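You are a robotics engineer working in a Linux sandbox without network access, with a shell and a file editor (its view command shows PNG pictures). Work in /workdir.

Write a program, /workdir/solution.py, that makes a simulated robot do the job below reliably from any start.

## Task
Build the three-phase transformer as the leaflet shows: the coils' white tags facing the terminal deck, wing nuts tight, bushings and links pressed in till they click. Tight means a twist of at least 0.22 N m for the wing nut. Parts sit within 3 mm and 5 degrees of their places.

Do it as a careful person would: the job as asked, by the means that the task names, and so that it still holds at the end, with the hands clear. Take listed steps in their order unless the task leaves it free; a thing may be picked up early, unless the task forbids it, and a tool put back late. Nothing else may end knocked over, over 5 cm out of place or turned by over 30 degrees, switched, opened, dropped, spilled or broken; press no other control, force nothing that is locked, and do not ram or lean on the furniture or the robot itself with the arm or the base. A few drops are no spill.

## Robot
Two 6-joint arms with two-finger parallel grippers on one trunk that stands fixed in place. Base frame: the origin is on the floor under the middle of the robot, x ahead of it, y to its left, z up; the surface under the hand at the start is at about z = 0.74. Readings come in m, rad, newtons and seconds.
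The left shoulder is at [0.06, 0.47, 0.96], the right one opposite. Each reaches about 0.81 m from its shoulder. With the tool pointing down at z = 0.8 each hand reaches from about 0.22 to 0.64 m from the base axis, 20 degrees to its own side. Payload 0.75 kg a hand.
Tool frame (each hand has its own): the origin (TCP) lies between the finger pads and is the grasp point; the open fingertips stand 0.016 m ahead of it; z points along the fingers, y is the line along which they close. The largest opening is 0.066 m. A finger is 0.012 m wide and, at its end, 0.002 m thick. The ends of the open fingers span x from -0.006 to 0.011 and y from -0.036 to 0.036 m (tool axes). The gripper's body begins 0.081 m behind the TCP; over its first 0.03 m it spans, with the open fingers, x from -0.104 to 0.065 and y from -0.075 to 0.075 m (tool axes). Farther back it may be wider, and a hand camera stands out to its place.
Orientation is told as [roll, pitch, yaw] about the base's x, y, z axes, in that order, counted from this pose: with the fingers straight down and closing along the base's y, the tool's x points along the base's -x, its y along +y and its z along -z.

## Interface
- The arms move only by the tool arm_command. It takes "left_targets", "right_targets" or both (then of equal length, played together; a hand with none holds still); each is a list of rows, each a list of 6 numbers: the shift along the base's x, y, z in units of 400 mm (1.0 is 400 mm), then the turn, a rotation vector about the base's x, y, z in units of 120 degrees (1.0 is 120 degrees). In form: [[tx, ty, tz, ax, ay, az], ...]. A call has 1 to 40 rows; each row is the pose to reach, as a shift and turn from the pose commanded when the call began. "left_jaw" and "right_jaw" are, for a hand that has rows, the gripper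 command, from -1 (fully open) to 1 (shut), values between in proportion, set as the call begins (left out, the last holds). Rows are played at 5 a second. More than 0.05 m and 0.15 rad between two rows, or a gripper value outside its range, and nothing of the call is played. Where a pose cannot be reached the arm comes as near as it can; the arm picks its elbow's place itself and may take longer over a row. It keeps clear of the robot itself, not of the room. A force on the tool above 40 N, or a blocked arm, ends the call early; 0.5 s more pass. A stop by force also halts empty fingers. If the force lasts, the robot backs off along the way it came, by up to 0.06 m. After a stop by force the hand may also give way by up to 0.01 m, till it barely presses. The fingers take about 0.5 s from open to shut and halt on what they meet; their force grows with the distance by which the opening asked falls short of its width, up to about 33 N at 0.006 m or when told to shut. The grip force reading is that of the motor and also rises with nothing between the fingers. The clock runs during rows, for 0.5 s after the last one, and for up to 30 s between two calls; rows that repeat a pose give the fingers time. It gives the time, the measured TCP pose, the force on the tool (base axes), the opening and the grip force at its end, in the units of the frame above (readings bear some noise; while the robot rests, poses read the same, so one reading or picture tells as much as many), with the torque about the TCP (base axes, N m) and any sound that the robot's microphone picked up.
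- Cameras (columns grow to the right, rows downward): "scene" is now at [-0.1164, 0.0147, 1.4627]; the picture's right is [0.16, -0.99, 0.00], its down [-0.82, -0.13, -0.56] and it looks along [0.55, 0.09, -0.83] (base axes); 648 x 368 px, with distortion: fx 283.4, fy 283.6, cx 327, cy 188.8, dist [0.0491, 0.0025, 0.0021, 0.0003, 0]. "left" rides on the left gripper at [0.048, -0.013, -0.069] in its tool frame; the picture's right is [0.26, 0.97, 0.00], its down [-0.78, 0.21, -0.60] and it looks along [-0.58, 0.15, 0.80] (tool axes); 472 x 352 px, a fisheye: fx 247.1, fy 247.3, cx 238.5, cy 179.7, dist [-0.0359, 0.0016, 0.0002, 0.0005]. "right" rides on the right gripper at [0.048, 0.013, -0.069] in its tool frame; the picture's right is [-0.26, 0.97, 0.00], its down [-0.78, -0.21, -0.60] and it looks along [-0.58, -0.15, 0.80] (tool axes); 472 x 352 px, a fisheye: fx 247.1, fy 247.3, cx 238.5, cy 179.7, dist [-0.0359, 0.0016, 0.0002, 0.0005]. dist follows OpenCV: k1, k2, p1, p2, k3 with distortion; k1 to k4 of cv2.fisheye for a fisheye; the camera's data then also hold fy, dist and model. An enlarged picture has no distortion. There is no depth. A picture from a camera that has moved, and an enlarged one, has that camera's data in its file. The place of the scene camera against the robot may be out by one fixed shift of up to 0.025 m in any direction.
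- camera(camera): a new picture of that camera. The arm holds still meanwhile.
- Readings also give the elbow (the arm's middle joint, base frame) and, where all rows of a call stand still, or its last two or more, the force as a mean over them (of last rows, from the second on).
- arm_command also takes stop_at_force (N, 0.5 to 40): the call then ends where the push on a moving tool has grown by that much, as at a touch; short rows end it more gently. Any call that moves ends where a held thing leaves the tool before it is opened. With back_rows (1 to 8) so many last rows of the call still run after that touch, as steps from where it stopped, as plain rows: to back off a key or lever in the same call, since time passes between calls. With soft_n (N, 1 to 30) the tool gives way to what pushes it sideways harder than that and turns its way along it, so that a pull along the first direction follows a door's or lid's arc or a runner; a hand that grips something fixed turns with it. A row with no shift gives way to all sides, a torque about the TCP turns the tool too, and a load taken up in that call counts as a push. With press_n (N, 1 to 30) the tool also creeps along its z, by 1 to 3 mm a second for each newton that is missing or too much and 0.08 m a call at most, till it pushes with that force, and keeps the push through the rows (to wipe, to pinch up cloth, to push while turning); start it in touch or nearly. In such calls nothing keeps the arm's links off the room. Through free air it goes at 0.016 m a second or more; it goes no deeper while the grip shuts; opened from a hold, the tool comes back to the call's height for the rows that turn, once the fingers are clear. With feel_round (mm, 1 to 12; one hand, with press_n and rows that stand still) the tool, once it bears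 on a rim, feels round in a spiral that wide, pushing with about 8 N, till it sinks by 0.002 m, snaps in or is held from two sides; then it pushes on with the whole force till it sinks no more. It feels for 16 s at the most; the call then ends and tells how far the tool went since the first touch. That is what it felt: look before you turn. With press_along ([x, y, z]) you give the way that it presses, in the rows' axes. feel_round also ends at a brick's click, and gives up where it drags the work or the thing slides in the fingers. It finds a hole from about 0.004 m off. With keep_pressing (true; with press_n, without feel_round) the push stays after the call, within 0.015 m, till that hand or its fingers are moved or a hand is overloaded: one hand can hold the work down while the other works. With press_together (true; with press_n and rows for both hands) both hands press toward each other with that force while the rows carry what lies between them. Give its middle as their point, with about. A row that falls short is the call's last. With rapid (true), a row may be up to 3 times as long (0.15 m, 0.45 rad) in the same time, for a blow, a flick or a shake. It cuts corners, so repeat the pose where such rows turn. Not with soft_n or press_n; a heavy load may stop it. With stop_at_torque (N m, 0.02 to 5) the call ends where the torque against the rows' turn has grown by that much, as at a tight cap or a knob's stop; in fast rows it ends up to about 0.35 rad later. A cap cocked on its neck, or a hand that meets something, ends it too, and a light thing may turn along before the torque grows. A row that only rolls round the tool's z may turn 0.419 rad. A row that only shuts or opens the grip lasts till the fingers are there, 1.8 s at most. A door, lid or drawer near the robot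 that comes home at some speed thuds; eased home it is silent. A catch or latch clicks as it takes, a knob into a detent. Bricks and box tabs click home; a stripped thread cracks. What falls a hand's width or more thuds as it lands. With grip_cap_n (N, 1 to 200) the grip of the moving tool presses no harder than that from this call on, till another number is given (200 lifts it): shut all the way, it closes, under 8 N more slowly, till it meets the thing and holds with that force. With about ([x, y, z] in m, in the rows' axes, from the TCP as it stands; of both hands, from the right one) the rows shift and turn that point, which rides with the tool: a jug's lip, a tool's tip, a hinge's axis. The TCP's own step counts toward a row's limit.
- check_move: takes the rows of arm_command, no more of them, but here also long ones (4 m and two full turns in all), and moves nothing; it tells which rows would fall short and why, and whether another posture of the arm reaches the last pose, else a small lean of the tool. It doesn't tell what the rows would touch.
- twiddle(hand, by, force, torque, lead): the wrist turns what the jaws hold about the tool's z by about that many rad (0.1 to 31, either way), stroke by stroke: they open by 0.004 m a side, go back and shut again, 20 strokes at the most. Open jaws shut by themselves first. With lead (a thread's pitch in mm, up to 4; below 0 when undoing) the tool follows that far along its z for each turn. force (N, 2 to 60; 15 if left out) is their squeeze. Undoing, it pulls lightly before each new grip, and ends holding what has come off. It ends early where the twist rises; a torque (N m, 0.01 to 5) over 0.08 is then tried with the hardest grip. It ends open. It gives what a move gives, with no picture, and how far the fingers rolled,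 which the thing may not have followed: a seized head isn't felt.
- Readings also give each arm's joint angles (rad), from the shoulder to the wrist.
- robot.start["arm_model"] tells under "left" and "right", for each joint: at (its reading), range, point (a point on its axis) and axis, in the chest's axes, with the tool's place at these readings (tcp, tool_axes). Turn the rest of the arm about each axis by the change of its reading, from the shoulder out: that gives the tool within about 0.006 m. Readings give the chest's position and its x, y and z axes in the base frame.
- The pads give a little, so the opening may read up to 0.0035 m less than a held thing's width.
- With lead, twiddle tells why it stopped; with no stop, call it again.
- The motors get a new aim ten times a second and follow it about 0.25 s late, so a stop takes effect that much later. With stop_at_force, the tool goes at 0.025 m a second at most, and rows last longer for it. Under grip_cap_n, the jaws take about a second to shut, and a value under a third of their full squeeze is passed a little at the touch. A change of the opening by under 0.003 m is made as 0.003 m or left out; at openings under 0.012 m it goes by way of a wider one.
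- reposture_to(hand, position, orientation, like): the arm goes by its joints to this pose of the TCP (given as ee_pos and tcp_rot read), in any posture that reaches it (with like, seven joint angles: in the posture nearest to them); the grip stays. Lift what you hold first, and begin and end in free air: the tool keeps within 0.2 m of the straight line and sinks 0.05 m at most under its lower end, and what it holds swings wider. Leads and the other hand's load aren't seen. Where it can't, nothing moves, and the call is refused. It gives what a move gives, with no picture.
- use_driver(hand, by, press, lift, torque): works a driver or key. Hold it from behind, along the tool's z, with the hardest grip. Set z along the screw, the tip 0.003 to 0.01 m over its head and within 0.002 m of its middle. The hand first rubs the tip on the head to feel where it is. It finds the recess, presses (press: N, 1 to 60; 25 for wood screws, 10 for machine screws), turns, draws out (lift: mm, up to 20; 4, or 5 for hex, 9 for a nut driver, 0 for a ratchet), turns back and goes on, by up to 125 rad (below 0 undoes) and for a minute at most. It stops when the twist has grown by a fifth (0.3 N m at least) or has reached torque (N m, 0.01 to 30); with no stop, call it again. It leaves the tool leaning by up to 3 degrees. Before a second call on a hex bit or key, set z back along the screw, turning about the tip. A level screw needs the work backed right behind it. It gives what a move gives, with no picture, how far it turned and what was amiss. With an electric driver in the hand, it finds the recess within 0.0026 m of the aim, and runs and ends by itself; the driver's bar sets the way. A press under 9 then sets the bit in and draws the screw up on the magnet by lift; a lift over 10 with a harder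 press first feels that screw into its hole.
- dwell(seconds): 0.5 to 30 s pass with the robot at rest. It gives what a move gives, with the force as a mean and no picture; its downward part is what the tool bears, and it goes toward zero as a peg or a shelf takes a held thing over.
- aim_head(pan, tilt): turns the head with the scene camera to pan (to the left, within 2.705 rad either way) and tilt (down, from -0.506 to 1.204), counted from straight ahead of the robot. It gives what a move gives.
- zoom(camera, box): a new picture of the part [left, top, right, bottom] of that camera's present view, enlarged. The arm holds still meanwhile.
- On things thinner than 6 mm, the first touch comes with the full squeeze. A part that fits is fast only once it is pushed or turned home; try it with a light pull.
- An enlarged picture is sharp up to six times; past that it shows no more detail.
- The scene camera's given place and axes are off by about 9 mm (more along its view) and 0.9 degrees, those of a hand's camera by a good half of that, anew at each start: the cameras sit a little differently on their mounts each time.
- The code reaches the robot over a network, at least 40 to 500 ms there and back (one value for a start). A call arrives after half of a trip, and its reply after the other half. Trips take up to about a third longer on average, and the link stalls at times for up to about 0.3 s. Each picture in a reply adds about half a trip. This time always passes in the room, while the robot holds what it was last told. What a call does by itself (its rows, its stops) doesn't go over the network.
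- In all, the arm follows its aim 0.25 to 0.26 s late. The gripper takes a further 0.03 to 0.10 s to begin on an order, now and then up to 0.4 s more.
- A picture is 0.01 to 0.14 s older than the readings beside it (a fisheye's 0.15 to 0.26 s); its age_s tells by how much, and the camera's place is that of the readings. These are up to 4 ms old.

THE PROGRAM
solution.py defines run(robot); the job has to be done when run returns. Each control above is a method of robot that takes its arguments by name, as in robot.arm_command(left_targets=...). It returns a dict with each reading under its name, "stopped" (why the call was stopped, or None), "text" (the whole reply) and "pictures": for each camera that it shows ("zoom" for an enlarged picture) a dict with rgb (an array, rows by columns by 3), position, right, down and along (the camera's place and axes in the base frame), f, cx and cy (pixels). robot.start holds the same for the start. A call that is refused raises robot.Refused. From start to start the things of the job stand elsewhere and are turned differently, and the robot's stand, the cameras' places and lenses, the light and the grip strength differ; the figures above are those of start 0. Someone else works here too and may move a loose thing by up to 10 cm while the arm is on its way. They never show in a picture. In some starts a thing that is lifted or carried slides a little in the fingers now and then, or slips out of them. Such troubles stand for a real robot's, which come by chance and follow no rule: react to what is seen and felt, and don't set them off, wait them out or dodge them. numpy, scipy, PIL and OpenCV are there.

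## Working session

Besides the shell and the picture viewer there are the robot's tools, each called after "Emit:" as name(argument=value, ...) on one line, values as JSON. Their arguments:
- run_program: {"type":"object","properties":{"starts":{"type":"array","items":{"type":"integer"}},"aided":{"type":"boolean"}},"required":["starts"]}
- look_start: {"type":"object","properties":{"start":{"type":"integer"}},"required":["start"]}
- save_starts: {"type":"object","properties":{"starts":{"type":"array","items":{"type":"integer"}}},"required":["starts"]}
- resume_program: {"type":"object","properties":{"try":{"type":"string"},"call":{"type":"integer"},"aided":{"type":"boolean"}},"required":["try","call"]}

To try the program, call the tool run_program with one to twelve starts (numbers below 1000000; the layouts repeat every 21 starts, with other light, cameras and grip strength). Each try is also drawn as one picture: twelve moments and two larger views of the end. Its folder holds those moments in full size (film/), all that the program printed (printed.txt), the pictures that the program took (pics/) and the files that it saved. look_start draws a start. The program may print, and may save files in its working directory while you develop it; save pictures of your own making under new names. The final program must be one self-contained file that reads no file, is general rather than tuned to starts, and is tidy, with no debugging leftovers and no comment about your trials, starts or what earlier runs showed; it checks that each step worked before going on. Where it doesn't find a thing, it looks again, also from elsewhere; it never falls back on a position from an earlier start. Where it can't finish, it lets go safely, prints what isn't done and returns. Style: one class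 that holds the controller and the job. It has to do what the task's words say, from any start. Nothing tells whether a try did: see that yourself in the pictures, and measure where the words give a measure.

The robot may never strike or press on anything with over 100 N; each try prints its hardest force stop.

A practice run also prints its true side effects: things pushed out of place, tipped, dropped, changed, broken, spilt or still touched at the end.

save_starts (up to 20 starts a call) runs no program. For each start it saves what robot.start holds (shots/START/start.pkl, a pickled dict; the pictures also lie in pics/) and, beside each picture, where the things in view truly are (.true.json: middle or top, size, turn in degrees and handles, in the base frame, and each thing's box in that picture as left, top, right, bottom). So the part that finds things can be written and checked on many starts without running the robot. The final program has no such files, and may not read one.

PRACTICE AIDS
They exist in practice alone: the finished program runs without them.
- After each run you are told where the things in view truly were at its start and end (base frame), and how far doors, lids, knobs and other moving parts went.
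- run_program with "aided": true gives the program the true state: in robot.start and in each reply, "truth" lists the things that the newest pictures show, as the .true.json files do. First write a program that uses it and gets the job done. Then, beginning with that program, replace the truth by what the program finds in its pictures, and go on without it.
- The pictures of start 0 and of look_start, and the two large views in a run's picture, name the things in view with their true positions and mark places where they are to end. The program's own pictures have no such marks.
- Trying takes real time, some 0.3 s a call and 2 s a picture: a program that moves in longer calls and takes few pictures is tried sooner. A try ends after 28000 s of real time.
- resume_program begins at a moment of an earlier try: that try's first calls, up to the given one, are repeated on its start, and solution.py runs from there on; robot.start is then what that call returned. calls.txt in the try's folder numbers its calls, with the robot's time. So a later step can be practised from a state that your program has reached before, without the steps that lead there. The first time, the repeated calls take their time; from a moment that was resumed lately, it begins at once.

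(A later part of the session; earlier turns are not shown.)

```bash
cd /workdir && cat src/job.py src/mounting.py
```

```text
    # ------------------------------------------------------------ the job

    def inspect(self, place, part=None):
        """Look at a seat from the head and note the part that is on it; True if that part is well in its place."""
        kind, body, home = place.kind, SHAPES[place.kind], self.base @ place.where
        for arm in self.arms:
            self.park(arm)
        view = self.scene_view(apply(home, body.middle) + (body.reach + 0.02) * CUBE + place.rise / 2 * Z)
        others, prior = self.blockers(part), belief((0.8, 0.8, 4), (3, 3, 15))
        starts = [pose(height * Z, spin(2, yaw)) for height in np.arange(0, place.rise + 0.003, 0.005)
                  for yaw in (np.arange(6) * np.pi / 6 if kind == "nut" else [0])]
        starts += [nudged(pose(0.015 * Z), np.r_[0, 0, 0, 0, 0.115 * end, yaw], end * PITCH * MM * X)
                   for end, yaw in product((-1, 1), np.linspace(-0.08, 0.08, 5)) if kind == "yoke"]
        fits = [fit_part([view], kind, home @ start, home @ start, prior, others, (8, 6, 4, 3, 3)) for start in starts]
        found = max(fits, key=lambda fit: fit.score - 0.05 * ((fit.where - home)[2, 3] > 0.003))
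        self.forget(part)
        if found.score < 0.45:
            return False
        error = offset(found.where, home, apply(home, body.middle))
        well = (np.linalg.norm(error[:3] * [1, 1, 0.6]) < 0.0025 and (kind == "nut" or found.where[2, 2] > np.cos(0.07))
                and (len(place.copies) > 2 or abs(error[5]) < np.radians(3.8)) and (kind not in COILS or found.tag > 0.3))
        self.parts.append(SimpleNamespace(kind=kind, where=found.where, perch=place,
                                          seat=place if well and place.fast else None))
        return well and place.fast

    def carry_out(self, move, place=None):
        """Make a planned move, with the other arm out of the way; True if it ends on the seat."""
        self.make_room(move.arm)
        if move.stroke is not None:
            (self.rake_out if move.way == "rake" else self.slide_along)(move)
            return False
        if not self.pick(move):
            return False
        if move.release is None:
            self.set_down(move)
            return False
        try:
            {"nut": self.start_nut, "bushing": self.press_in, "link": self.press_in}.get(place.kind, self.slip_on)(move, place)
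        finally:
            part = move.part
            if move.arm.held and np.linalg.norm((self.tool(move.arm) @ move.arm.grip - move.end)[:2, 3]) < 0.02:
                part.where, part.perch = self.tool(move.arm) @ move.arm.grip, place
                self.hoist(move.arm, self.lift_for(part))
                part.perch = None
        part.perch = place
        if place.kind == "nut":
            self.run_down(part, place)
        return True

    def free_hands(self):
        """Put down what the hands hold, or leave it on the seat where it sticks, and draw them back."""
        for arm in self.arms:
            if arm.held and arm.held.perch:
                self.follow(arm, [self.joints(arm)], touching=True)
                self.let_go(arm)
            for attempt in (self.put_away, self.put_away, self.lower):
                with suppress(*self.troubles):
                    if arm.held:
                        attempt(arm)
            if not self.parked(arm) and self.base is not None:
                self.open_from(arm, self.tool(arm), arm.opening, None)
                self.back_off(arm)

    def recover(self, place):
        """After a step has failed: empty the hands, and look again where everything is."""
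        self.free_hands()
        if place and (self.perched(place) or self.missing(place.kind)):
            self.inspect(place, *self.perched(place))
        self.survey()
        self.search(LOOSE_KINDS)

    def fill(self, place):
        """Bring a part to this seat and make it fast there, trying again in other ways if need be."""
        for _ in range(30):
            if any(part.seat is place for part in self.parts):
                return
            move = None
            try:
                if not self.loose(place.kind):
                    self.survey()
                    self.search([place.kind])
                if place.kind == "nut" and any(map(self.threaded, self.perched(place))):
                    self.run_down(*self.perched(place), place)
                else:
                    move = self.next_move(place)
                    require(move, "no part is within reach")
                    if not self.carry_out(move, place):
                        continue
                require(self.inspect(place, *self.perched(place)), "the part does not sit right")
            except self.troubles as trouble:
                print(f"{place.kind}: {trouble}")
                if move and move.grip is not None:
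                    self.doubts[move.part.kind][move.grip] += 1.0
                self.recover(place)
        require(any(part.seat is place for part in self.parts), f"a {place.kind} could not be fitted")

    def review(self, kinds):
        """Look again at the fitted parts of these kinds, and put right any that was disturbed."""
        for part in [part for part in self.parts if part.seat and part.kind in kinds]:
            if not self.inspect(part.seat, part):
                self.fill(part.seat)

    def clear_base(self):
        """Move the parts to roomier places that would be hard to take once the build has grown."""
        for _ in range(25):
            self.level_parts()
            hemmed = [part for part in self.loose() if part.kind != "rest" and self.hemmed_in(part)]
            hemmed += 3 * [part for part in hemmed if self.behind_base(part)]
            move = next(filter(None, map(self.plan_shift, hemmed)), None)
            if move is None:
                return
            try:
                self.carry_out(move)
            except self.troubles as trouble:
                print(f"{move.part.kind}: {trouble}")
                self.recover(None)

    def build(self):
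        try:
            require(self.calibrate(), "the base was not found")
            self.survey()
            self.search(LOOSE_KINDS)
            self.clear_base()
            for place in self.seats:
                if place.kind == "yoke":
                    self.review(COILS)
                self.fill(place)
            self.review(COILS + ("bushing", "link"))
        except self.troubles as trouble:
            print(f"Stopped: {trouble}")
            self.free_hands()
        for arm in self.arms:
            self.park(arm)
        left = [place.kind for place in self.open_seats()]
        print(f"Not done: {', '.join(left)}" if left else "The transformer is built.")
    # ------------------------------------------------------------ putting parts on the base

    def sight_seat(self, arm, place):
        """The base's pose as the hand's camera sees it round this seat."""
        middle = apply(self.base @ place.where, (0, 0, place.mouth / 2 - 0.015))
        view = self.hand_view(arm, middle + 0.38 * np.linalg.norm(middle - (self.tool(arm) @ arm.lens)[:3, 3]) * CUBE)
        found = refine([view], BASE, self.base, self.base, belief(1.5, 0.5), self.blockers(BASE), (12, 9, 6, 4, 3, 3))
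        return found.where if found.score > 0.4 and found.support > 25 else self.base

    def height(self, arm, goal):
        return self.tool(arm)[2, 3] - goal[2, 3]

    def clicked(self, heard):
        """Whether, after so many sounds, something has snapped home and not popped out again."""
        since = "".join(self.sounds[heard:]).split("pop")[-1]
        return "snap" in since or "click" in since

    def press(self, arm, goal, forces, floor=-1.0):
        """Bear down over the goal with these forces in turn; True once the part snaps or sinks below the floor."""
        aim, heard = goal.copy(), len(self.sounds)
        for force in forces:
            aim[:2, 3] += np.clip(0.5 * (goal - self.tool(arm))[:2, 3], -0.0006, 0.0006)
            aim[2, 3] = self.tool(arm)[2, 3]
            stopped = self.follow(arm, [solve_arm(arm.hand, aim)], press=force, touching=True, rest=2)
            home = self.height(arm, goal) < floor or self.clicked(heard)
            if home or stopped:
                break
        for share in (0.5, 0.01):
            self.follow(arm, [self.joints(arm)], press=share * force, touching=True, rest=0)
        return home or self.height(arm, goal) < floor or self.clicked(heard)

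    def thread(self, move, place, depth, tried=0):
        """Get the held part that deep into the mouth of its seat; returns the tool's pose with the part fully home."""
        arm, way = move.arm, move.release.where
        put = pose(-move.release.gap * Z) @ move.put
        goal = self.tool_for(arm, self.base @ way, put, place.copies)
        if self.height(arm, goal) < place.mouth and np.linalg.norm((goal - self.tool(arm))[:2, 3]) < 0.012:
            return goal
        heavy = self.overtaxed(arm, solve_arm(arm.hand, pose(place.rise * Z) @ goal), 0.3)
        inward = unit((SHOULDER[arm.hand] - goal[:3, 3]) * [1, 1, 0]) * heavy
        hover = pose((place.rise + HOVER) * Z + 0.007 * inward) @ goal
        require(self.travel(arm, solve_arm(arm.hand, hover)), "no way to the seat")
        if heavy or place.rise > place.mouth:
            require(self.sight_load(arm), "the part does not sit right in the fingers")
            goal = self.tool_for(arm, self.base @ way, put, place.copies)
        for attempt in range(tried, tried + 9):
            self.glide(arm, pose((place.mouth + 0.007) * Z + 0.002 * inward) @ goal, 0.006)
            require(self.sight_load(arm), "the part does not sit right in the fingers")
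            goal = self.tool_for(arm, self.sight_seat(arm, place) @ way, put, place.copies)
            spread = (0.0014 if place.kind == "link" else 0.0007) * np.sqrt(max(attempt - 1, 0))
            aside = pose(spin(2, 2.4 * attempt) @ X * spread * (1, 0.7, 0))
            for _ in range(3):
                require(self.glide(arm, pose((place.mouth + 0.003) * Z) @ aside @ goal, 0.005), "the seat is out of reach")
                if np.linalg.norm((aside @ goal - self.tool(arm))[:2, 3]) < 0.0009:
                    break
            self.glide(arm, pose((place.mouth - depth - 0.002) * Z) @ aside @ goal, 0.003, touching=True)
            floor = place.mouth - depth
            if self.height(arm, goal) < floor or self.press(arm, aside @ goal, (3, 6), floor):
                return goal
        raise RuntimeError("the part does not go in")

    def wiggle(self, arm, goal):
        """Swing a yoke that has caught only one stud about that stud till it finds the other; returns the new goal."""
        self.follow(arm, [self.joints(arm)], touching=True)
        self.sight_load(arm)
        height, angles = self.height(arm, goal), (0.0, 0.03, -0.03, 0.06, -0.06, 0.09, -0.09)
        pivot = min(apply(self.tool(arm) @ arm.grip, np.outer((-PITCH, PITCH), X) * MM), key=lambda hole: hole[2])
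        for first, last in zip(angles, angles[1:]):
            tools = [nudged(goal, np.r_[height * Z, angle * Z], pivot) for angle in np.linspace(first, last, 9)]
            stopped = self.follow(arm, list(solve_arm(arm.hand, np.array(tools))), press=4, touching=True)
            if stopped or self.height(arm, goal) < height - 0.004:
                return pose(-self.height(arm, goal) * Z) @ self.tool(arm)
        return goal

    def slip_on(self, move, place):
        """Lower a ring, a coil or the yoke onto the limbs as far as the hand can go, and let it go."""
        arm, gap = move.arm, move.release.gap
        goal = self.thread(move, place, min(0.005, place.mouth - gap - 0.002))
        short, floor = pose((gap + 0.001) * Z), min(gap + 0.005, place.mouth - 0.003)
        self.glide(arm, short @ goal, 0.005, touching=True)
        if place.kind == "yoke" and self.height(arm, goal) > floor + 0.005:
            goal = self.wiggle(arm, goal)
            self.glide(arm, short @ goal, 0.005, touching=True)
        require(self.height(arm, goal) < floor or self.press(arm, goal, (3, 6), floor)
                or self.height(arm, goal) < place.mouth - 0.01, "the part does not slide down")
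        self.let_go(arm)

    def press_in(self, move, place):
        """Press a bushing or a link home till it clicks, and let it go; a link that does not click is drawn out again."""
        arm, heard = move.arm, len(self.sounds)
        for tried, most in enumerate((25, 28, 31) if place.kind == "link" else (28,)):
            if tried:
                self.hoist(arm, place.rise + HOVER)
            goal = self.thread(move, place, 0.003, tried)
            if not self.clicked(heard):
                self.press(arm, goal, np.arange(4, most + 1, 3))
            place.fast = self.clicked(heard)
            if place.fast:
                break
        require(place.fast or place.kind == "bushing", "the part does not click")
        self.let_go(arm)

    # ------------------------------------------------------------ wing nuts

    def swing(self, arm, tool, pivot, angle):
        """Tool poses that turn this one about the upright through the pivot by the angle, or as far as the arm can."""
        tools, things = [tool], self.things()
        while (len(tools) - 1) * 0.07 < abs(angle):
            ahead = nudged(tools[-1], np.r_[0, 0, 0, 0, 0, np.sign(angle) * 0.07], pivot)
            step = np.abs(solve_arm(arm.hand, ahead) - solve_arm(arm.hand, tools[-1])).max()
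            if (awkwardness(arm.hand, np.array([ahead, pose(0.025 * Z) @ ahead])).max() > 1.2 or step > 0.4
                    or self.room(arm, solve_arm(arm.hand, ahead), 0.046, things, 0.002)[0] < 0):
                break
            tools.append(ahead)
        return tools

    def start_nut(self, move, place):
        """Set a wing nut on its stud and give it a first turn."""
        arm, pivot = move.arm, (self.base @ place.where)[:3, 3]
        move.put = self.swing(arm, pose(0.005 * Z) @ move.put, pivot, 0.7)[-1]
        goal = self.thread(move, place, 0.002)
        start = pose((self.height(arm, goal) - 0.002) * Z) @ goal
        self.follow(arm, list(solve_arm(arm.hand, np.array(self.swing(arm, start, pivot, -1.6)))), touching=True)
        self.let_go(arm)

    def best_stroke(self, nut, pivot):
        """The arm, headings and tool poses of the longest clockwise stroke of the fingers round a nut."""
        things, offers = self.things(nut), []
        for arm, tilt, rise, flip in product(self.arms, np.radians(np.arange(30, 60, 5)), (0, 0.4), (0, np.pi)):
            radial = np.arctan2(*(pivot - SHOULDER[arm.hand])[1::-1])
            turns = np.radians(np.arange(78, -79, -6))
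            tools = (pose(pivot + 0.015 * Z, aimed(radial + turns, np.minimum(tilt + rise * np.abs(turns), 1.25))
                          @ spin(2, flip)) @ pose((-0.0025, 0, -0.004)))
            q = solve_arm(arm.hand, tools)
            costs = awkwardness(arm.hand, tools, 0.06)
            good = np.isfinite(costs) & (q[:, 2] - ELBOW_SET > 0.38)
            for i in np.nonzero(good)[0]:
                good[i] = self.room(arm, q[i], 0.048, things, 0.002)[0] > 0
            joined = good[1:] & good[:-1] & (np.abs(np.diff(q, axis=0)).max(1) < 0.6)
            run = max(np.split(np.arange(len(turns)), np.nonzero(~joined)[0] + 1), key=len)
            if len(run) > 3:
                offers.append((min(len(run), 22) - 3 * costs[run].mean() - 8 * rise - 2 * tilt - flip, arm,
                               radial + turns[run], tools[run]))
        require(offers, "the nut is out of reach")
        return max(offers, key=lambda offer: offer[0])[1:]

    def sight_nut(self, arm, nut, pivot):
        """Find the turn and the height of a nut on the stud through the pivot; True if the hand's camera shows it."""
        view, others = self.hand_view(arm, middle_of(nut) + 0.022 * CUBE), self.blockers(nut)
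        starts = [pose((*place[:2], nut.where[2, 3]), spin(2, yaw))
                  for place, yaw in product((pivot, nut.where[:3, 3]), np.arange(8) * np.pi / 8)]
        found = max((fit_part([view], "nut", start, start, belief((1, 1, 2), (1, 1, 20)), others, (24, 16, 10, 6, 4, 3))
                     for start in starts), key=lambda fit: fit.score)
        if found.score > 0.4:
            nut.where = found.where
        return found.score > 0.4

    def twist(self, arm, pivot):
        """The twist with which the hand turns what it grips clockwise about the upright through the pivot."""
        return (arm.torque + np.cross(self.tool(arm)[:3, 3] - pivot, arm.force))[2]

    def stroke(self, arm, tools, pivot, low):
        """Grip the nut and turn it through these tool poses, in short steps if it is low; True if it resists as tight."""
        self.set_jaws(arm, 0.0)
        ahead, stopped = list(solve_arm(arm.hand, tools[1:])), None
        while ahead and not stopped and self.twist(arm, pivot) < TIGHT:
            count = 1 if self.twist(arm, pivot) > 0.17 else 2 if low else 7
            stopped, ahead = self.follow(arm, ahead[:count], touching=True), ahead[count:]
        tight = self.twist(arm, pivot) > TIGHT - 0.03 and abs(self.height(arm, tools[0])) < 0.004
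        self.set_jaws(arm, 0.048)
        return tight

    def run_down(self, nut, place):
        """Turn a nut that sits on its stud down, stroke by stroke, till it is tight."""
        pivot = (self.base @ place.where)[:3, 3]
        arm, headings, sweep = self.best_stroke(nut, pivot)
        self.make_room(arm)
        self.set_jaws(arm, 0.048)
        over = pose(0.025 * Z) @ sweep[len(sweep) // 2]
        require(self.travel(arm, solve_arm(arm.hand, over)) and self.glide(arm, pose(-0.017 * Z) @ over, 0.008),
                "no way to the nut")
        turned, lost, tight = 0.0, 0, False
        while turned < 24 * np.pi:
            lost = 0 if self.sight_nut(arm, nut, pivot) else lost + 1
            require(lost < 3, "the nut is not on its stud")
            height = np.clip(nut.where[2, 3] - pivot[2], 0, 0.006)
            place.fast = tight and height < 0.0025
            if place.fast:
                break
            tools = pose((0.6 * height + 0.0005) * Z) @ sweep
            wings = wrap(2 * (heading_of(nut.where) - headings)) / 2
            first = np.argmin((wings[:-3] > -1.25) & (wings[:-3] < -0.35))
            at = np.argmin(np.linalg.norm(tools - self.tool(arm), axis=(1, 2)))
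            back = tools[np.linspace(at, first, abs(at - first) + 1).round().astype(int)]
            self.follow(arm, list(solve_arm(arm.hand, pose(0.006 * Z) @ back)), rest=0)
            tight = self.settle(arm, tools[first], 0.002) and self.stroke(arm, tools[first:], pivot, height < 0.0025)
            turned += max(headings[first] - headings[-1], 1.0)
        self.glide(arm, pose(0.025 * Z) @ self.tool(arm), 0.008)
        require(place.fast, "the nut does not come tight")
```

```bash
cd /workdir && cat src/consts.py src/control.py
```

```text
ROW_UNITS = np.array([0.4] * 3 + [np.radians(120)] * 3)
WEIGHTS = {"yoke": 6.3, "inner": 2.0, "green": 2.7, "yellow": 2.7, "red": 2.7}
SHOULDER_STRENGTH, LIFTABLE = 12.2, 0.75
TIGHT = 0.45
STAND_OFF, LIFT, HOVER = 0.045, 0.035, 0.012
PARKED = {hand: solve_arm(hand, pose((0.22, -side * 0.55, 1.12), DOWN)) for hand, side in SIDE.items()}
RELAY_COST = 2.5
SNUG, HOOK = -0.0035, 0.005
ASIDES = (0.0, 0.012, -0.012, 0.024, -0.024)
SLIDE_GRID = np.arange(-32, 33) * 0.01
CUBE = np.array(list(product((-1, 1), repeat=3)))
COILS = ("green", "yellow", "red")
WALLS = {"ring": 0.0208, "inner": 0.0165, **dict.fromkeys(COILS, 0.0248)}
TURNED = COILS + ("ring", "inner", "bushing")
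HALF_TURN = [pose(), pose(rotation=spin(2, np.pi))]
UPENDED = pose(0.056 * Z, spin(0, np.pi))
ROUND = [pose(rotation=spin(2, angle)) for angle in np.arange(24) * np.pi / 12]


def kind_of(count, paint, ups, copies):
    """How many the kit holds, the paint to seek, the ways it can lie (its own direction that is up), its symmetry."""
    return SimpleNamespace(count=count, paint=PAINTS.index(paint), ups=ups, copies=np.array(copies))


KIT = {**{paint: kind_of(1, paint, [Z, Y, -Z], [pose()]) for paint in COILS},
       "inner": kind_of(3, "copper", [Z, Y], ROUND), "ring": kind_of(3, "tan", [Z], ROUND),
       "rest": kind_of(1, "tan", [Z], HALF_TURN), "link": kind_of(2, "blue", [Y, X, -Z], HALF_TURN),
       "bushing": kind_of(3, "white", [Y, Z], ROUND), "nut": kind_of(2, "brass", [Y, Z], HALF_TURN),
       "yoke": kind_of(1, "grey", [Z, Y], HALF_TURN)}
LOOSE_KINDS = [kind for kind in KIT if kind != "rest"]


def burden(arm, kind, tools):
    """What it costs to lift this kind of part with the tool at these poses; from 1 on the shoulder may be too weak."""
    moments = strain(solve_arm(arm.hand, tools), WEIGHTS.get(kind, 0.0))
    return np.maximum(moments - arm.strength + 1.2, 0) * (kind in WEIGHTS)


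def require(condition, trouble):
    if not condition:
        raise RuntimeError(trouble)


class TransformerBuilder:
    """Drives the two arms and builds the transformer."""

    def __init__(self, robot):
        self.robot = robot
        self.troubles = (RuntimeError, robot.Refused)
        self.lenses = robot.start["pictures"]
        self.gains = {}
        self.scene_fix = pose()
        self.base = None
        self.fixtures = [PLATFORM]
        self.parts = []
        self.seats = seats_in_order()
        self.top = None
        self.sightings = []
        self.sounds = []
        self.phantoms = []
        self.reserved = []
        self.shunned = []
        self.doubts = {kind: np.zeros(len(grips_of(kind).costs)) for kind in LOOSE_KINDS}
        self.random = np.random.default_rng(0)
        self.arms = [SimpleNamespace(hand=hand, offsets=np.zeros(6), strength=SHOULDER_STRENGTH, held=None, grip=None,
                                     hold=0.0, mount=None, lens=None) for hand in SIDE]
        self.take_readings(robot.start)
        for arm in self.arms:
            arm.command = arm.motors - droop(arm.hand, arm.motors)[0]
            arm.lean = np.zeros(6)

    # ------------------------------------------------------------ readings

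    def call(self, name, **arguments):
        reply = getattr(self.robot, name)(**arguments)
        if "left_ee_pos" in reply:
            self.take_readings(reply)
        if reply.get("heard"):
            self.sounds.append(reply["heard"])
        return reply

    def take_readings(self, reply):
        for arm in self.arms:
            hand = arm.hand
            arm.motors = np.delete(reply[hand + "_joint angles"], 2)
            rotation = Rotation.from_euler("xyz", reply[hand + "_tcp_rot"]).as_matrix() @ DOWN
            self.fit_motors(arm, pose(reply[hand + "_ee_pos"], rotation), 0.0006)
            arm.opening = reply[hand + "_width"]
            arm.force, arm.torque = np.array(reply[hand + "_ft_force"]), np.array(reply[hand + "_torque"])

    @staticmethod
    def fit_motors(arm, reported, spread):
        """Refine the joint angles, known to within spread, by a reported tool pose."""
        now, rates = chain(arm.hand, arm.motors)[0], jacobian(arm.hand, arm.motors)
        weighted = rates.T @ belief(0.12, 0.03)
        arm.motors = arm.motors + np.linalg.solve(weighted @ rates + np.eye(6) / spread ** 2,
                                                  weighted @ offset(reported, now, now[:3, 3]))

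    @staticmethod
    def joints(arm):
        return arm.motors + arm.offsets

    def tool(self, arm):
        return chain(arm.hand, self.joints(arm))[0]

    @staticmethod
    def load(arm):
        return WEIGHTS.get(arm.held.kind, 0.0) if arm.held else 0.0

    def overtaxed(self, arm, q, spare=0.0):
        """Whether in this posture the shoulder can hold and lower the load, but not raise it."""
        return self.load(arm) > 0 and strain(q, self.load(arm)) > arm.strength - spare

    # ------------------------------------------------------------ moving

    def follow(self, arm, path, press=0.0, touching=False, rest=1, **options):
        """Drive the joints through these angles, allowing for droop and friction and bearing down with press newtons.

        Returns the reason for an early stop, or None.
        """
        hand, load, commands, stopped = arm.hand, self.load(arm), [], None
        first = before = self.joints(arm)
        for q in path:
            bent, play = droop(hand, q, load - press)
            if not press:
                arm.lean = np.where(np.abs(q - before) > 3e-4, np.sign(q - before), arm.lean)
            last = commands[-1] if commands else arm.command
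            commands += joint_steps(hand, last, q - arm.offsets - bent + arm.lean * play, 0.048, 0.14)
            before = q
        commands += commands[-1:] * rest
        while commands and not stopped:
            origin, batch, commands = chain(hand, arm.command)[0], commands[:40], commands[40:]
            rows = [offset(chain(hand, c)[0], origin, origin[:3, 3]) / ROW_UNITS for c in batch]
            stopped = self.call("arm_command", **{hand + "_targets": np.array(rows).tolist()}, **options)["stopped"]
            arm.command = batch[-1]
        now = self.joints(arm)
        bent, play = droop(hand, now, load)
        if stopped:
            arm.command, arm.lean = arm.motors - bent, np.zeros(6)
        elif not touching:
            driven = (np.abs(now - first) > 0.003) & (arm.lean != 0)
            arm.command = np.where(driven, arm.motors - bent + arm.lean * play, arm.command)
        if load and ("blocked" in stopped if stopped else now[1] - path[-1][1] > 0.03):
            arm.strength = np.clip(strain(now, load) - 0.3, SHOULDER_STRENGTH - 1.2, arm.strength)
        if arm.held and (arm.opening < 0.5 * arm.hold or "left the tool" in (stopped or "")):
            self.forget(arm.held)
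            arm.held = None
            raise RuntimeError("the part slipped out of the fingers")
        return stopped

    def line(self, arm, goal, stride=0.012):
        """Joint angles along the straight way to a pose; None where it leaves the arm's reach.

        Where the shoulder is too weak to rise, the elbow keeps the height and the tool strays outward.
        """
        hand, start, path = arm.hand, self.tool(arm), [self.joints(arm)]
        span = offset(goal, start, start[:3, 3])
        count = int(max(np.linalg.norm(span[:3]) / stride, np.linalg.norm(span[3:]) / 0.1)) + 1
        for i in range(count):
            tool = between(start, goal, (i + 1) / count)
            q = solve_arm(hand, tool)
            held = shoulder_held(hand, q, path[-1][1])
            path.append(held if q[1] < path[-1][1] and self.overtaxed(arm, held) else q)
            if np.isinf(awkwardness(hand, np.array([tool, chain(hand, path[-1])[0]]), 0.12)).any():
                return None
        return path[1:]

    def glide(self, arm, goal, stride=0.012, **options):
        """Move straight to a pose; True if nothing stopped the arm."""
        path = self.line(arm, goal, stride)
        return path is not None and not self.follow(arm, path, **options)

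    def settle(self, arm, goal, tolerance):
        """Move to a pose and correct what is left, a few times at most; True if it ends within twice the tolerance."""
        for _ in range(3):
            self.glide(arm, goal, 0.005)
            miss = np.linalg.norm((goal - self.tool(arm))[:3, 3])
            if miss < tolerance:
                break
        return miss < 2 * tolerance

    def set_jaws(self, arm, opening):
        jaw = float(np.clip(1 - opening / 0.033, -1, 1))
        self.call("arm_command", **{arm.hand + "_targets": [[0.0] * 6] * 2, arm.hand + "_jaw": jaw})

    # ------------------------------------------------------------ finding a way

    def things(self, without=None):
        """Every shape that stands in the room, with its pose."""
        held = [arm.held for arm in self.arms]
        parts = [p for p in self.parts if p is not without and not any(p is h for h in held)]
        return self.fixtures + [(BASE, self.base)] + [(SHAPES[p.kind], p.where) for p in parts]

    @staticmethod
    def room(arm, q, opening, things, limit, load=None):
        """How clear the gripper, the forearm and a load's points stay of these things, and of the table."""
        points, margins = gripper_skin(arm.hand, int(np.ceil(opening / MM / 2)) * 2)
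        if load is not None:
            points, margins = np.vstack([points, load]), np.r_[margins, np.full(len(load), 0.002)]
        tool, joints, _ = chain(arm.hand, q)
        points = apply(tool, points)
        above = (points[:, 2] - TABLE - margins).min()
        if above < -0.01:
            return above, above
        forearm = clearance(np.linspace(joints[2], joints[3], 12), np.full(12, 0.035), things, limit)
        return clearance(points, margins, things, forearm), above

    def way_test(self, arm, ends, room):
        """A test of whether the way between two postures keeps that room from things, or less of it near the ends."""
        hand, things = arm.hand, self.things()
        load = apply(arm.grip, skin_of(arm.held.kind)) if arm.held else None

        def room_at(q):
            return min(self.room(arm, q, arm.opening, things, room, load))

        gaps = [(chain(hand, q)[0][:3, 3], room_at(q)) for q in ends]

        def free(first, last):
            steps = joint_steps(hand, first, last, 0.014, 0.08)
            if last[1] < first[1] - 0.003 and any(self.overtaxed(arm, q) for q in [first] + steps):
                return False
            for q in steps:
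                place = chain(hand, q)[0][:3, 3]
                wanted = min(gap - 0.001 + 0.1 * np.linalg.norm(place - end) for end, gap in gaps)
                if room_at(q) < min(wanted, 0.9 * room):
                    return False
            return True

        return free

    def route(self, arm, goal, room):
        """Joint angles along a free way to a posture; None if none is found."""
        start = self.joints(arm)
        free = self.way_test(arm, (start, goal), room)

        def raised(q, lift, fold, jitter=0.0):
            step = [0, -lift - 0.5 * fold, fold, 0, 0, 0] + jitter * self.random.normal(size=6)
            if self.overtaxed(arm, start):
                step[1:3] = 0, -lift
            return permitted(q + step)

        ways = [(0, 0, 0), (0.1, 0, 0), (0.2, 0, 0), (0.33, 0, 0), (0.15, 0.3, 0), (0.3, 0.3, 0), (0.45, 0.1, 0), (0.3, 0.6, 0)]
        ways += [(self.random.uniform(0.05, 0.6), self.random.uniform(-0.2, 0.7), 0.08) for _ in range(35)]
        exits, entries = [], []
        for way in ways:
            out, into = (raised(q, *way) if way[0] else q for q in (start, goal))
            new_exits = [out] if free(start, out) else []
            new_entries = [into] if free(into, goal) else []
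            pairs = list(product(new_exits, entries)) + list(product(exits + new_exits, new_entries))
            exits, entries = exits + new_exits, entries + new_entries
            for out, into in pairs[-6:]:
                if free(out, into):
                    legs = [(start, out), (out, into), (into, goal)]
                    return [q for a, b in legs if a is not b for q in joint_steps(arm.hand, a, b) + [b]]
        return None

    def travel(self, arm, goal, room=0.012):
        """Go to a posture through free air, if need be with less room to spare; True on arrival."""
        path = self.route(arm, goal, room) or self.route(arm, goal, room / 3)
        return path is not None and not self.follow(arm, path, rest=0)

    def parked(self, arm):
        return np.abs(PARKED[arm.hand] - self.joints(arm)).max() < 0.15

    def park(self, arm):
        goal = PARKED[arm.hand]
        if self.parked(arm):
            return True
        if self.base is None:
            return not self.follow(arm, joint_steps(arm.hand, self.joints(arm), goal))
        return self.travel(arm, goal)

    def make_room(self, arm):
        require(all(other is arm or self.park(other) for other in self.arms), "the other arm is in the way")

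    # ------------------------------------------------------------ looking

    def scene_view(self, points):
        """An enlarged picture of these points from the head."""
        lens = self.lenses["scene"]
        box = frame_box(lens, self.scene_fix @ camera_pose(lens), points)
        picture = self.call("zoom", camera="scene", box=box.tolist())["pictures"]["zoom"]
        if "scene" not in self.gains:
            self.gains["scene"] = table_gains(picture["rgb"])
        return make_view(picture, self.scene_fix @ camera_pose(picture), self.gains["scene"])

    def hand_view(self, arm, points):
        """An enlarged picture of these points from the hand."""
        box = frame_box(self.lenses[arm.hand], self.tool(arm) @ arm.lens, points)
        picture = self.call("zoom", camera=arm.hand, box=box.tolist())["pictures"]["zoom"]
        self.fit_motors(arm, camera_pose(picture) @ inverse(arm.mount), 0.02)
        return make_view(picture, self.tool(arm) @ arm.lens, self.gains[arm.hand])

    def blockers(self, without=None):
        """What may hide an outline: the parts, the fingers and what they hold."""
        found = [(body, where, 0.001) for body, where in self.things(without)[len(self.fixtures):]]
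        for arm in self.arms:
            found.append((fingers_shape(round(arm.opening / MM)), self.tool(arm), 0.001))
            if arm.held and arm.held is not without:
                found.append((SHAPES[arm.held.kind], self.tool(arm) @ arm.grip, 0.002))
        return [entry for entry in found if entry[0] is not without]

    # ------------------------------------------------------------ calibration

    def calibrate_lens(self, arm, opening):
        """Find where the hand's camera truly sits, by the fingers in its picture."""
        self.follow(arm, [self.joints(arm)], rest=0)
        self.set_jaws(arm, opening)
        picture = self.call("zoom", camera=arm.hand, box=[118, 70, 358, 290])["pictures"]["zoom"]
        before = chain(arm.hand, arm.motors)[0]
        self.call("dwell", seconds=0.5)
        arm.mount = inverse(between(before, chain(arm.hand, arm.motors)[0], 0.5)) @ camera_pose(picture)
        self.gains[arm.hand] = table_gains(self.lenses[arm.hand]["rgb"])
        view, fingers = make_view(picture, arm.mount, finger_gains(picture["rgb"])), shape(*finger_pieces(arm.opening))
        starts = [slide(view, fingers, pose(depth * arm.mount[:3, 2]), 0.014)[0] for depth in np.arange(-4, 5) * 0.004]
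        found = max((refine([view], fingers, start, pose(), belief(5, 0.5), (), (14, 10, 6, 4, 3, 3)) for start in starts),
                    key=lambda fit: fit.score)
        arm.lens = inverse(found.where) @ arm.mount
        return found.score

    def sight_base(self, arm, radius):
        """Look at the base from the hand and keep the sighting for the calibration."""
        view = self.hand_view(arm, apply(self.base, BASE.corners * 1.15))
        others, where = self.blockers(BASE), self.base
        for reach in (radius, radius / 4):
            where = slide(view, BASE, where, reach, others)[0]
        found = refine([view], BASE, where, where, belief(20, 4), others, (12, 10, 8, 6, 4, 3, 3))
        if found.score > 0.55 and found.support > 120:
            self.sightings.append((arm, arm.motors, inverse(found.where) @ self.tool(arm)))
            self.fit_offsets()
        return found

    def fit_offsets(self):
        """Fit the joints' zero errors and the base's place to all sightings."""
        guess = self.base

        def placed(x):
            return pose((*(guess[:2, 3] + x[:2]), TABLE), spin(2, x[2] + turn_of(guess)[2]))

        def misses(x):
            offsets, rows = dict(zip(SIDE, x[3:].reshape(2, 6))), []
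            for arm, motors, tool_in_base in self.sightings:
                tool = chain(arm.hand, motors + offsets[arm.hand])[0]
                rows.append(offset(placed(x) @ tool_in_base, tool, tool[:3, 3]) / ([0.0006] * 3 + [0.003] * 3))
            return np.r_[np.ravel(rows), x / np.r_[0.03, 0.03, 0.1, np.tile([0.01, 0.02, 0.02, 0.06, 0.06, 0.1], 2)]]

        start = np.r_[np.zeros(3), self.arms[0].offsets, self.arms[1].offsets]
        best = least_squares(misses, start, loss="soft_l1", f_scale=2.0, x_scale=0.01).x
        self.base = placed(best)
        for arm, offsets in zip(self.arms, best[3:].reshape(2, 6)):
            arm.offsets = offsets

    def outlooks(self, arm, point, tilts, field=0.35):
        """Postures, with the tool's tilt in this range, from which the hand's camera looks at the point."""
        side, things, found = SIDE[arm.hand], self.things(), []
        for _ in range(1500):
            heading, tilt, roll, distance = self.random.uniform((-0.5, tilts[0], -0.5, 0.18), (1.7, tilts[1], 0.5, 0.3))
            rotation = spin(2, side * heading) @ spin(1, -tilt) @ spin(0, roll) @ DOWN
            sight = rotation @ arm.lens[:3, :3] @ unit(np.r_[self.random.uniform((-field, -0.4), (field, 0.0)), 1])
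            tool = pose(point - distance * sight - rotation @ arm.lens[:3, 3], rotation)
            q = solve_arm(arm.hand, tool)
            if awkwardness(arm.hand, tool) < 1.0 and min(self.room(arm, q, WIDEST, things, 0.04)) > 0.035:
                found.append(q)
        return np.array(found)

    def calibrate_arm(self, arm):
        """Look at the base with the wrist in postures as unlike as may be."""
        self.set_jaws(arm, WIDEST)
        found = self.outlooks(arm, apply(self.base, (-0.04, 0, 0.05)), (-0.1, 1.1))
        chosen = [found[np.argmin(np.linalg.norm(found - found.mean(0), axis=1))]]
        while len(chosen) < 8:
            chosen.append(found[np.argmax(np.linalg.norm(found[:, None] - np.array(chosen), axis=2).min(1))])
        for q in chosen[:1] + sorted(chosen[1:], key=lambda q: q[3]):
            if self.travel(arm, q, 0.035):
                self.sight_base(arm, 0.012 if self.sighted(arm) > 1 else 0.035)
        return self.sighted(arm) >= 4

    def sighted(self, arm):
        return sum(entry[0] is arm for entry in self.sightings)
```

```bash
cd /workdir && cat src/handling.py src/survey.py
```

```text
    # ------------------------------------------------------------ picking up

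    def sight_part(self, arm, part, radius):
        """Fit a loose part to a picture from the hand."""
        frame = apply(part.where, SHAPES[part.kind].corners)[:, None] + (radius + 0.004) * CUBE
        return refit(self.hand_view(arm, frame.reshape(-1, 3)), part, radius, self.blockers(part))

    def sight_load(self, arm):
        """Find how the held part sits in the fingers; False if the pictures don't show it there."""
        kind, body = arm.held.kind, SHAPES[arm.held.kind]
        frame = apply(self.tool(arm) @ arm.grip, body.middle + (body.corners - body.middle) * 1.3)
        views = [self.hand_view(arm, frame)] + ([self.scene_view(frame)] if kind == "yoke" else [])
        tool, others = self.tool(arm), self.blockers(arm.held)
        expected, reaches = tool @ arm.grip, (20, 14, 10, 7, 5, 4, 3)

        def fits_from(starts, pitch):
            prior = belief((4, 1, 4), (2, pitch, 2), tool[:3, :3])
            return [fit_part(views, kind, start, expected, prior, others, reaches) for start in starts]

        def merit(fit):
            pitch = abs(turn_of(inverse(expected) @ fit.where) @ arm.grip[1, :3])
            return fit.score - 0.6 * min(pitch, 0.17) * (fit.score < 0.8)

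        starts = [expected] + [slide(view, body, expected, 0.008, others)[0] for view in views]
        fits = fits_from(starts, 10) + fits_from(starts, 0.1)
        if max(map(merit, fits)) < 0.55:
            swung = [nudged(expected, np.r_[0, 0, 0, angle * tool[:3, 1]], apply(tool, 0.008 * Z))
                     for angle in (-0.5, -0.25, 0.25, 0.5)]
            fits += fits_from([slide(views[0], body, where, 0.008, others)[0] for where in swung], 10)
        best = max(fits, key=lambda fit: fit.score)
        found = best if best.where[:3, 2] @ expected[:3, 2] < 0 else max(fits, key=merit)
        unmoved = np.abs(apply(found.where - expected, body.corners)).max() < 0.002
        if found.where[:3, 2] @ expected[:3, 2] < 0 or found.score < (0.3 if unmoved else 0.4):
            return False
        arm.grip = inverse(tool) @ found.where
        return True

    def open_from(self, arm, tool, width, part):
        """Open the fingers wider than the width, by as much as the things round this tool pose leave room for."""
        spare = self.room(arm, solve_arm(arm.hand, tool), min(width + 0.008, WIDEST), self.things(part), 0.008)[0]
        self.set_jaws(arm, min(width + 0.008 + max(spare, 0), WIDEST))

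    def hoist(self, arm, height):
        """Raise the tool by that much."""
        top = self.tool(arm)[2, 3] + height
        for _ in range(3):
            if self.tool(arm)[2, 3] < top - 0.006:
                self.glide(arm, pose((top - self.tool(arm)[2, 3]) * Z) @ self.tool(arm), 0.008)
        require(self.tool(arm)[2, 3] > top - 0.012, "the hand did not rise")

    def approach(self, move):
        """Bring the fingers to the part by sight; returns the tool's goal, or None if the plan does not fit how it lies."""
        arm, part, planned = move.arm, move.part, move.part.where
        middle = middle_of(part)
        require(self.travel(arm, solve_arm(arm.hand, move.take @ pose(-STAND_OFF * Z))), "no way to the part")
        for radius, back in ((0.015, 0.02), (0.004, 0.0)):
            found = self.sight_part(arm, part, radius)
            if found.score < (0.4 if back else 0.15):
                self.phantoms.append(part)
                self.look_round(arm, part)
                return None
            part.where = found.where if found.score > 0.4 else part.where
            change = offset(part.where, planned, middle)
            if move.grip is None and part.kind in TURNED and abs(planned[2, 2]) > 0.9:
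                change[5] = 0.0
            if (np.abs(change) > (0.007, 0.007, 0.007, 0.3, 0.3, 0.15)).any():
                return None
            goal = nudged(move.take, change * [1, 1, 1, 0, 0, 1], middle)
            require(self.glide(arm, goal @ pose(-back * Z), 0.008), "the hand was stopped on its way in")
        return goal

    def look_round(self, arm, part):
        """Seek a part that does not lie as was thought in a wider picture from the hand."""
        self.forget(part)
        self.gather([self.hand_view(arm, middle_of(part) + CUBE * (0.09, 0.09, 0.03))])
        require(not self.missing(part.kind), "the part is not where it was thought to be")

    def find_again(self, arm, part, expected, radius):
        """Note where a part lies that the hand has just left."""
        part.where = expected
        found = self.sight_part(arm, part, radius)
        part.where = found.where
        if found.score < 0.4:
            self.look_round(arm, part)

    def slide_along(self, move):
        """Slide a part over the table, leading by as much as the soft arm lags."""
        arm, part, weight = move.arm, move.part, WEIGHTS.get(move.part.kind, 0.0)
        force = (10 + 0.8 * weight) * (move.way == "press")
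        if move.way == "tow":
            self.open_from(arm, move.take, move.width, part)
        else:
            self.set_jaws(arm, move.width)
        goal = self.approach(move)
        if goal is None:
            return
        if move.way != "tow":
            goal = pose(-0.002 * Z) @ goal
        self.glide(arm, goal, touching=True)
        if move.way == "tow":
            self.set_jaws(arm, 0.0)
        aim, lead, drag = np.zeros(3), np.zeros(3), 0.2 * (force + weight) * unit(move.stroke)
        for step in [*np.linspace(0, move.stroke, int(np.linalg.norm(move.stroke) / 0.009) + 2), move.stroke]:
            path, aim = solve_arm(arm.hand, pose(np.linspace(aim, step + lead, 4)[1:]) @ goal), step + lead
            pull = drag @ jacobian(arm.hand, path[0])[:3] / STIFFNESS * step.any()
            stopped = self.follow(arm, list(path + pull), press=force, touching=True, rest=0)
            lag = step + (goal - self.tool(arm))[:3, 3]
            lead += 0.7 * lag * [1, 1, 0]
            if stopped or not -0.011 < lag[2] < 0.007 or np.linalg.norm(lead) > 0.06:
                break
        for share in (1.0, 0.0):
            self.follow(arm, [self.joints(arm)], press=share * force + 0.01, touching=True)
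        moved = pose((self.tool(arm) - goal)[:3, 3] * [1, 1, 0])
        if move.way == "tow":
            self.set_jaws(arm, move.width + 0.01)
        self.hoist(arm, 0.025 + max(-self.height(arm, goal), 0))
        self.back_off(arm)
        self.find_again(arm, part, moved @ part.where, 0.025)

    def pick(self, move):
        """Take and lift a part as planned; False if it lies otherwise than the plan thought."""
        arm, part, planned = move.arm, move.part, move.part.where
        middle = SHAPES[part.kind].middle
        self.open_from(arm, move.take, move.width + 2 * abs(move.aside), part)
        goal = self.approach(move)
        if goal is None:
            return False
        if np.linalg.norm((goal - self.tool(arm))[:3, 3]) > 0.003:
            self.glide(arm, goal, touching=True)
        grip, wanted = inverse(self.tool(arm)) @ part.where, inverse(move.take @ pose(-move.aside * Y)) @ planned
        grip[1, 3] += (apply(wanted, middle) - apply(grip, middle))[1]
        self.set_jaws(arm, 0.0)
        slack = 0.005 if move.grip is None else 0.0
        require(max(move.width - 0.0045 - slack, 0.002) < arm.opening < move.width + 0.003 + slack, "the grip is not sound")
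        if part.kind == "yoke" and (arm.opening < 0.022) == (abs(part.where[2, 2]) > 0.7):
            part.where = resting("yoke", Y if arm.opening < 0.022 else Z, middle_of(part), heading_of(part.where))
            raise RuntimeError("by its width it lies on another face than was thought")
        arm.held, arm.grip, arm.hold = part, grip, arm.opening
        if not self.threaded(part):
            self.hoist(arm, self.lift_for(part))
        part.perch = None
        require(self.sight_load(arm) or move.release is None, "the part does not sit right in the fingers")
        return True

    # ------------------------------------------------------------ setting down

    @staticmethod
    def tool_for(arm, where, tool, copies):
        """The tool pose near the given one that brings the held part to this pose, or to one that looks the same."""
        twist = (inverse(where) @ tool @ arm.grip)[:2, :2]
        yaw, step = np.arctan2(twist[1, 0] - twist[0, 1], np.trace(twist)), 2 * np.pi / len(copies)
        yaw = yaw if len(copies) > 2 else np.round(yaw / step) * step
        return where @ pose(rotation=spin(2, yaw)) @ inverse(arm.grip)

    def let_go(self, arm):
        """Open the fingers and draw back along them."""
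        part, tool = arm.held, self.tool(arm)
        part.where, arm.held = tool @ arm.grip, None
        self.open_from(arm, tool, arm.opening + 0.002, part)
        self.back_off(arm)

    def back_off(self, arm):
        return any(self.glide(arm, self.tool(arm) @ pose(-share * STAND_OFF * Z), 0.008) for share in (1, 0.6))

    def set_down(self, move):
        """Put the held part on the table where the plan wants it."""
        arm, part = move.arm, move.part
        goal = self.tool_for(arm, move.end, move.put, KIT[part.kind].copies)
        if np.isinf(self.crowding(arm, self.things(part), pose(0.003 * Z) @ goal, move.width)):
            goal = move.put
        hover, now = solve_arm(arm.hand, pose(LIFT * Z) @ goal), self.joints(arm)
        if hover[1] < now[1] and self.overtaxed(arm, now, 0.3):
            hover = shoulder_held(arm.hand, hover, now[1])
        require(self.travel(arm, hover), "no way to the free place")
        self.sight_load(arm)
        lowest = apply(goal @ arm.grip, SHAPES[part.kind].corners)[:, 2].min() - TABLE
        goal = pose(-min(lowest, self.room(arm, solve_arm(arm.hand, goal), arm.opening, [], 0.001)[1] + 0.001) * Z) @ goal
        self.glide(arm, pose(0.006 * Z) @ goal)
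        self.glide(arm, pose(-0.001 * Z) @ goal, 0.003, touching=True)
        if self.height(arm, goal) > 0.009:
            self.shunned.append((SHAPES[part.kind], move.end))
            self.hoist(arm, LIFT)
            raise RuntimeError("something lies where the part was to be put down")
        strayed = (self.tool(arm) - goal)[:3, 3] * [1, 1, 0]
        self.let_go(arm)
        end = move.end
        if part.kind == "yoke" and 0.4 < abs(end[2, 2]) < 0.9:
            end = resting("yoke", Z, apply(end, SHAPES["yoke"].middle), heading_of(end))
        self.find_again(arm, part, pose(strayed) @ end, 0.015)

    def put_away(self, arm):
        """Get rid of what the hand holds by putting it on a free place, upright or the way it hangs."""
        part = arm.held
        part.where = self.tool(arm) @ arm.grip
        move = SimpleNamespace(part=part, arm=arm, take=self.tool(arm), width=arm.opening, aside=0.0)
        ups = [spin(2, yaw) @ up for up in KIT[part.kind].ups for yaw in np.arange(24) * np.pi / 12
               if yaw == 0 or part.kind in TURNED or np.isclose(yaw, np.pi)]
        ups.sort(key=lambda up: -up @ part.where[2, :3])
        lies = [resting(part.kind, up, Z, 0.0) for up in ups[:3]]
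        require(any(self.choose_spot(move, lie) for lie in lies + [part.where]), "no room to put the part down")
        self.set_down(move)

    def lower(self, arm):
        """Bring what the hand holds straight down on whatever lies under it, and let it go there."""
        tool, things, load = self.tool(arm), self.things(), apply(arm.grip, skin_of(arm.held.kind))
        path = []
        for depth in np.arange(0, 0.4, 0.004):
            path.append(solve_arm(arm.hand, pose(-depth * Z) @ tool))
            if min(self.room(arm, path[-1], arm.opening, things, 0.001, load)) < -0.002:
                break
        self.follow(arm, path, touching=True)
        self.let_go(arm)
    # ------------------------------------------------------------ surveying the table

    def find_base(self):
        """Look for the base from the head, in several directions if need be."""
        for pan in (0.0, 0.25, -0.25):
            self.call("aim_head", pan=pan, tilt=0.9)
            self.lenses = dict(self.lenses, scene=self.call("camera", camera="scene")["pictures"]["scene"])
            view = self.scene_view(np.array(list(product((0.36, 0.8), pan + np.array([-0.38, 0.38]), (TABLE, 0.85)))))
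            eye, fits = view.where[:3, 3], []
            tries = [slide(view, BASE, pose((x, pan + y, TABLE)), 0.035)
                     for x, y in product(np.arange(0.44, 0.75, 0.06), np.arange(-0.27, 0.28, 0.06))]
            for where, _ in sorted(tries, key=lambda entry: -entry[1])[:5]:
                where = pose(eye + (where[:3, 3] - eye) * (TABLE - eye[2]) / (where[2, 3] - eye[2]))
                fits.append(refine([view], BASE, where, where, belief((30, 30, 1), (0.5, 0.5, 15)), (), (6, 5, 4, 3, 3)))
            best = max(fits, key=lambda fit: fit.support)
            if best.score > 0.55 and best.support > 150:
                self.base = pose((*best.where[:2, 3], TABLE), spin(2, turn_of(best.where)[2]))
                return True
        return False

    def calibrate(self):
        """Learn where the base stands and how far the arms' and the cameras' readings are out."""
        if not (all(self.park(arm) for arm in self.arms) and self.find_base()):
            return False
        self.fixtures = [PLATFORM, (LEAFLET, self.base), (CLUTTER, pose())]
        for arm in self.arms:
            if not any(self.calibrate_lens(arm, opening) > least for opening, least in ((0.04, 0.8), (0.026, 0.8), (0.04, 0.6))):
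                return False
        for arm in self.arms:
            if not (any(self.calibrate_arm(arm) for _ in range(3)) and self.park(arm)):
                return False
        self.fixtures = [PLATFORM, (LEAFLET, self.base)]
        view, where = self.scene_view(apply(self.base, BASE.corners * 1.4)), self.base
        for radius in (0.05, 0.012):
            where = slide(view, BASE, where, radius)[0]
        found = refine([view], BASE, where, where, belief(20, 0.9), (), (10, 8, 6, 4, 3, 3))
        self.scene_fix = self.base @ inverse(found.where)
        return found.score > 0.5

    def loose(self, kind=None):
        held = [arm.held for arm in self.arms]
        return [p for p in self.parts if p.seat is None and kind in (None, p.kind) and not any(p is h for h in held)]

    def perched(self, place):
        return [part for part in self.loose() if part.perch is place]

    def missing(self, kind):
        return KIT[kind].count - sum(part.kind == kind for part in self.parts)

    def forget(self, part):
        self.parts = [p for p in self.parts if p is not part]

    def gather(self, views):
        """Add the parts that these views show and that are not known yet."""
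        for usual, kind in product((True, False), KIT):
            if self.missing(kind):
                others = self.blockers() + [(*fixture, 0.0) for fixture in self.fixtures if fixture[0] is not CLUTTER]
                false = [part for part in self.phantoms if part.kind == kind]
                for fit in seek(views, kind, self.missing(kind) + len(false), self.top, others,
                                KIT[kind].ups[:1] if usual else KIT[kind].ups):
                    disproved = sum(np.linalg.norm(middle_of(fit) - middle_of(part)) < 0.012
                                    and abs(fit.where[:3, 2] @ part.where[:3, 2]) > 0.9 for part in false)
                    if self.missing(kind) and fit.merit > 0.6 * (usual or disproved > 1):
                        self.parts.append(SimpleNamespace(kind=kind, where=fit.where, perch=None, seat=None))

    def survey(self):
        """Look over the whole table from the head and bring the list of loose parts up to date."""
        for arm in self.arms:
            self.park(arm)
        views = [self.scene_view(np.array(list(product(xs, (y - 0.22, y + 0.22), (TABLE, TABLE + 0.06)))))
                 for xs in ((0.18, 0.52), (0.46, 0.82)) for y in (-0.51, -0.17, 0.17, 0.51)]
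        if self.top is None:
            self.top = table_top(views)
        for part in self.perched(None):
            body, others, middle = SHAPES[part.kind], self.blockers(part), middle_of(part)
            view = max(views, key=lambda v: (v.size / 2 - np.abs(project(v, middle)[0] - v.size / 2)).min())
            found = refine([view], body, part.where, part.where, belief(3, 3), others, (6, 4, 3, 3))
            if found.score < 0.45 and found.count > 0.4 * len(outline(view, body, part.where).index):
                self.forget(part)
        self.gather(views)

    def look_down(self, arm, point, halves):
        """Add the parts that the hand's camera shows in a box round the point, seen steeply and past what is in the way."""
        probes = point + np.array(list(product((-0.4, 0, 0.4), np.linspace(-0.6, 0.6, 7), [0]))) * halves

        def merit(q):
            tool = chain(arm.hand, q)[0]
            eye, covers = (tool @ arm.lens)[:3, 3], [(BASE, self.base), (fingers_shape(round(arm.opening / MM)), tool)]
            covers += [(SHAPES[arm.held.kind], tool @ arm.grip)] if arm.held else []
            return unit(eye - point)[2] - np.any([hidden(eye, probes, *cover, 0.002) for cover in covers], 0).mean()

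        postures = self.outlooks(arm, point, (-0.6, 0.7), 0.6 if arm.held else 0.35)
        if len(postures) and self.travel(arm, max(postures, key=merit), 0.025):
            self.gather([self.hand_view(arm, point + CUBE * halves)])

    def search(self, kinds):
        """Look from the hands, behind the base first, till no part of these kinds is missing."""
        points = [apply(self.base, (0.075, y, 0)) for y in (-0.07, 0.07)]
        points += [np.array([x, y, TABLE]) for y in (-0.17, -0.44, 0.17, 0.44) for x in (0.61, 0.33)]
        known, self.fixtures = self.fixtures, self.fixtures + [(CLUTTER, pose())]
        for point in points:
            if not any(map(self.missing, kinds)):
                break
            arm, other = sorted(self.arms, key=lambda arm: SIDE[arm.hand] * point[1])
            self.park(other)
            self.set_jaws(arm, WIDEST)
            self.look_down(arm, point, (0.14, 0.15, 0))
        self.fixtures = known
```

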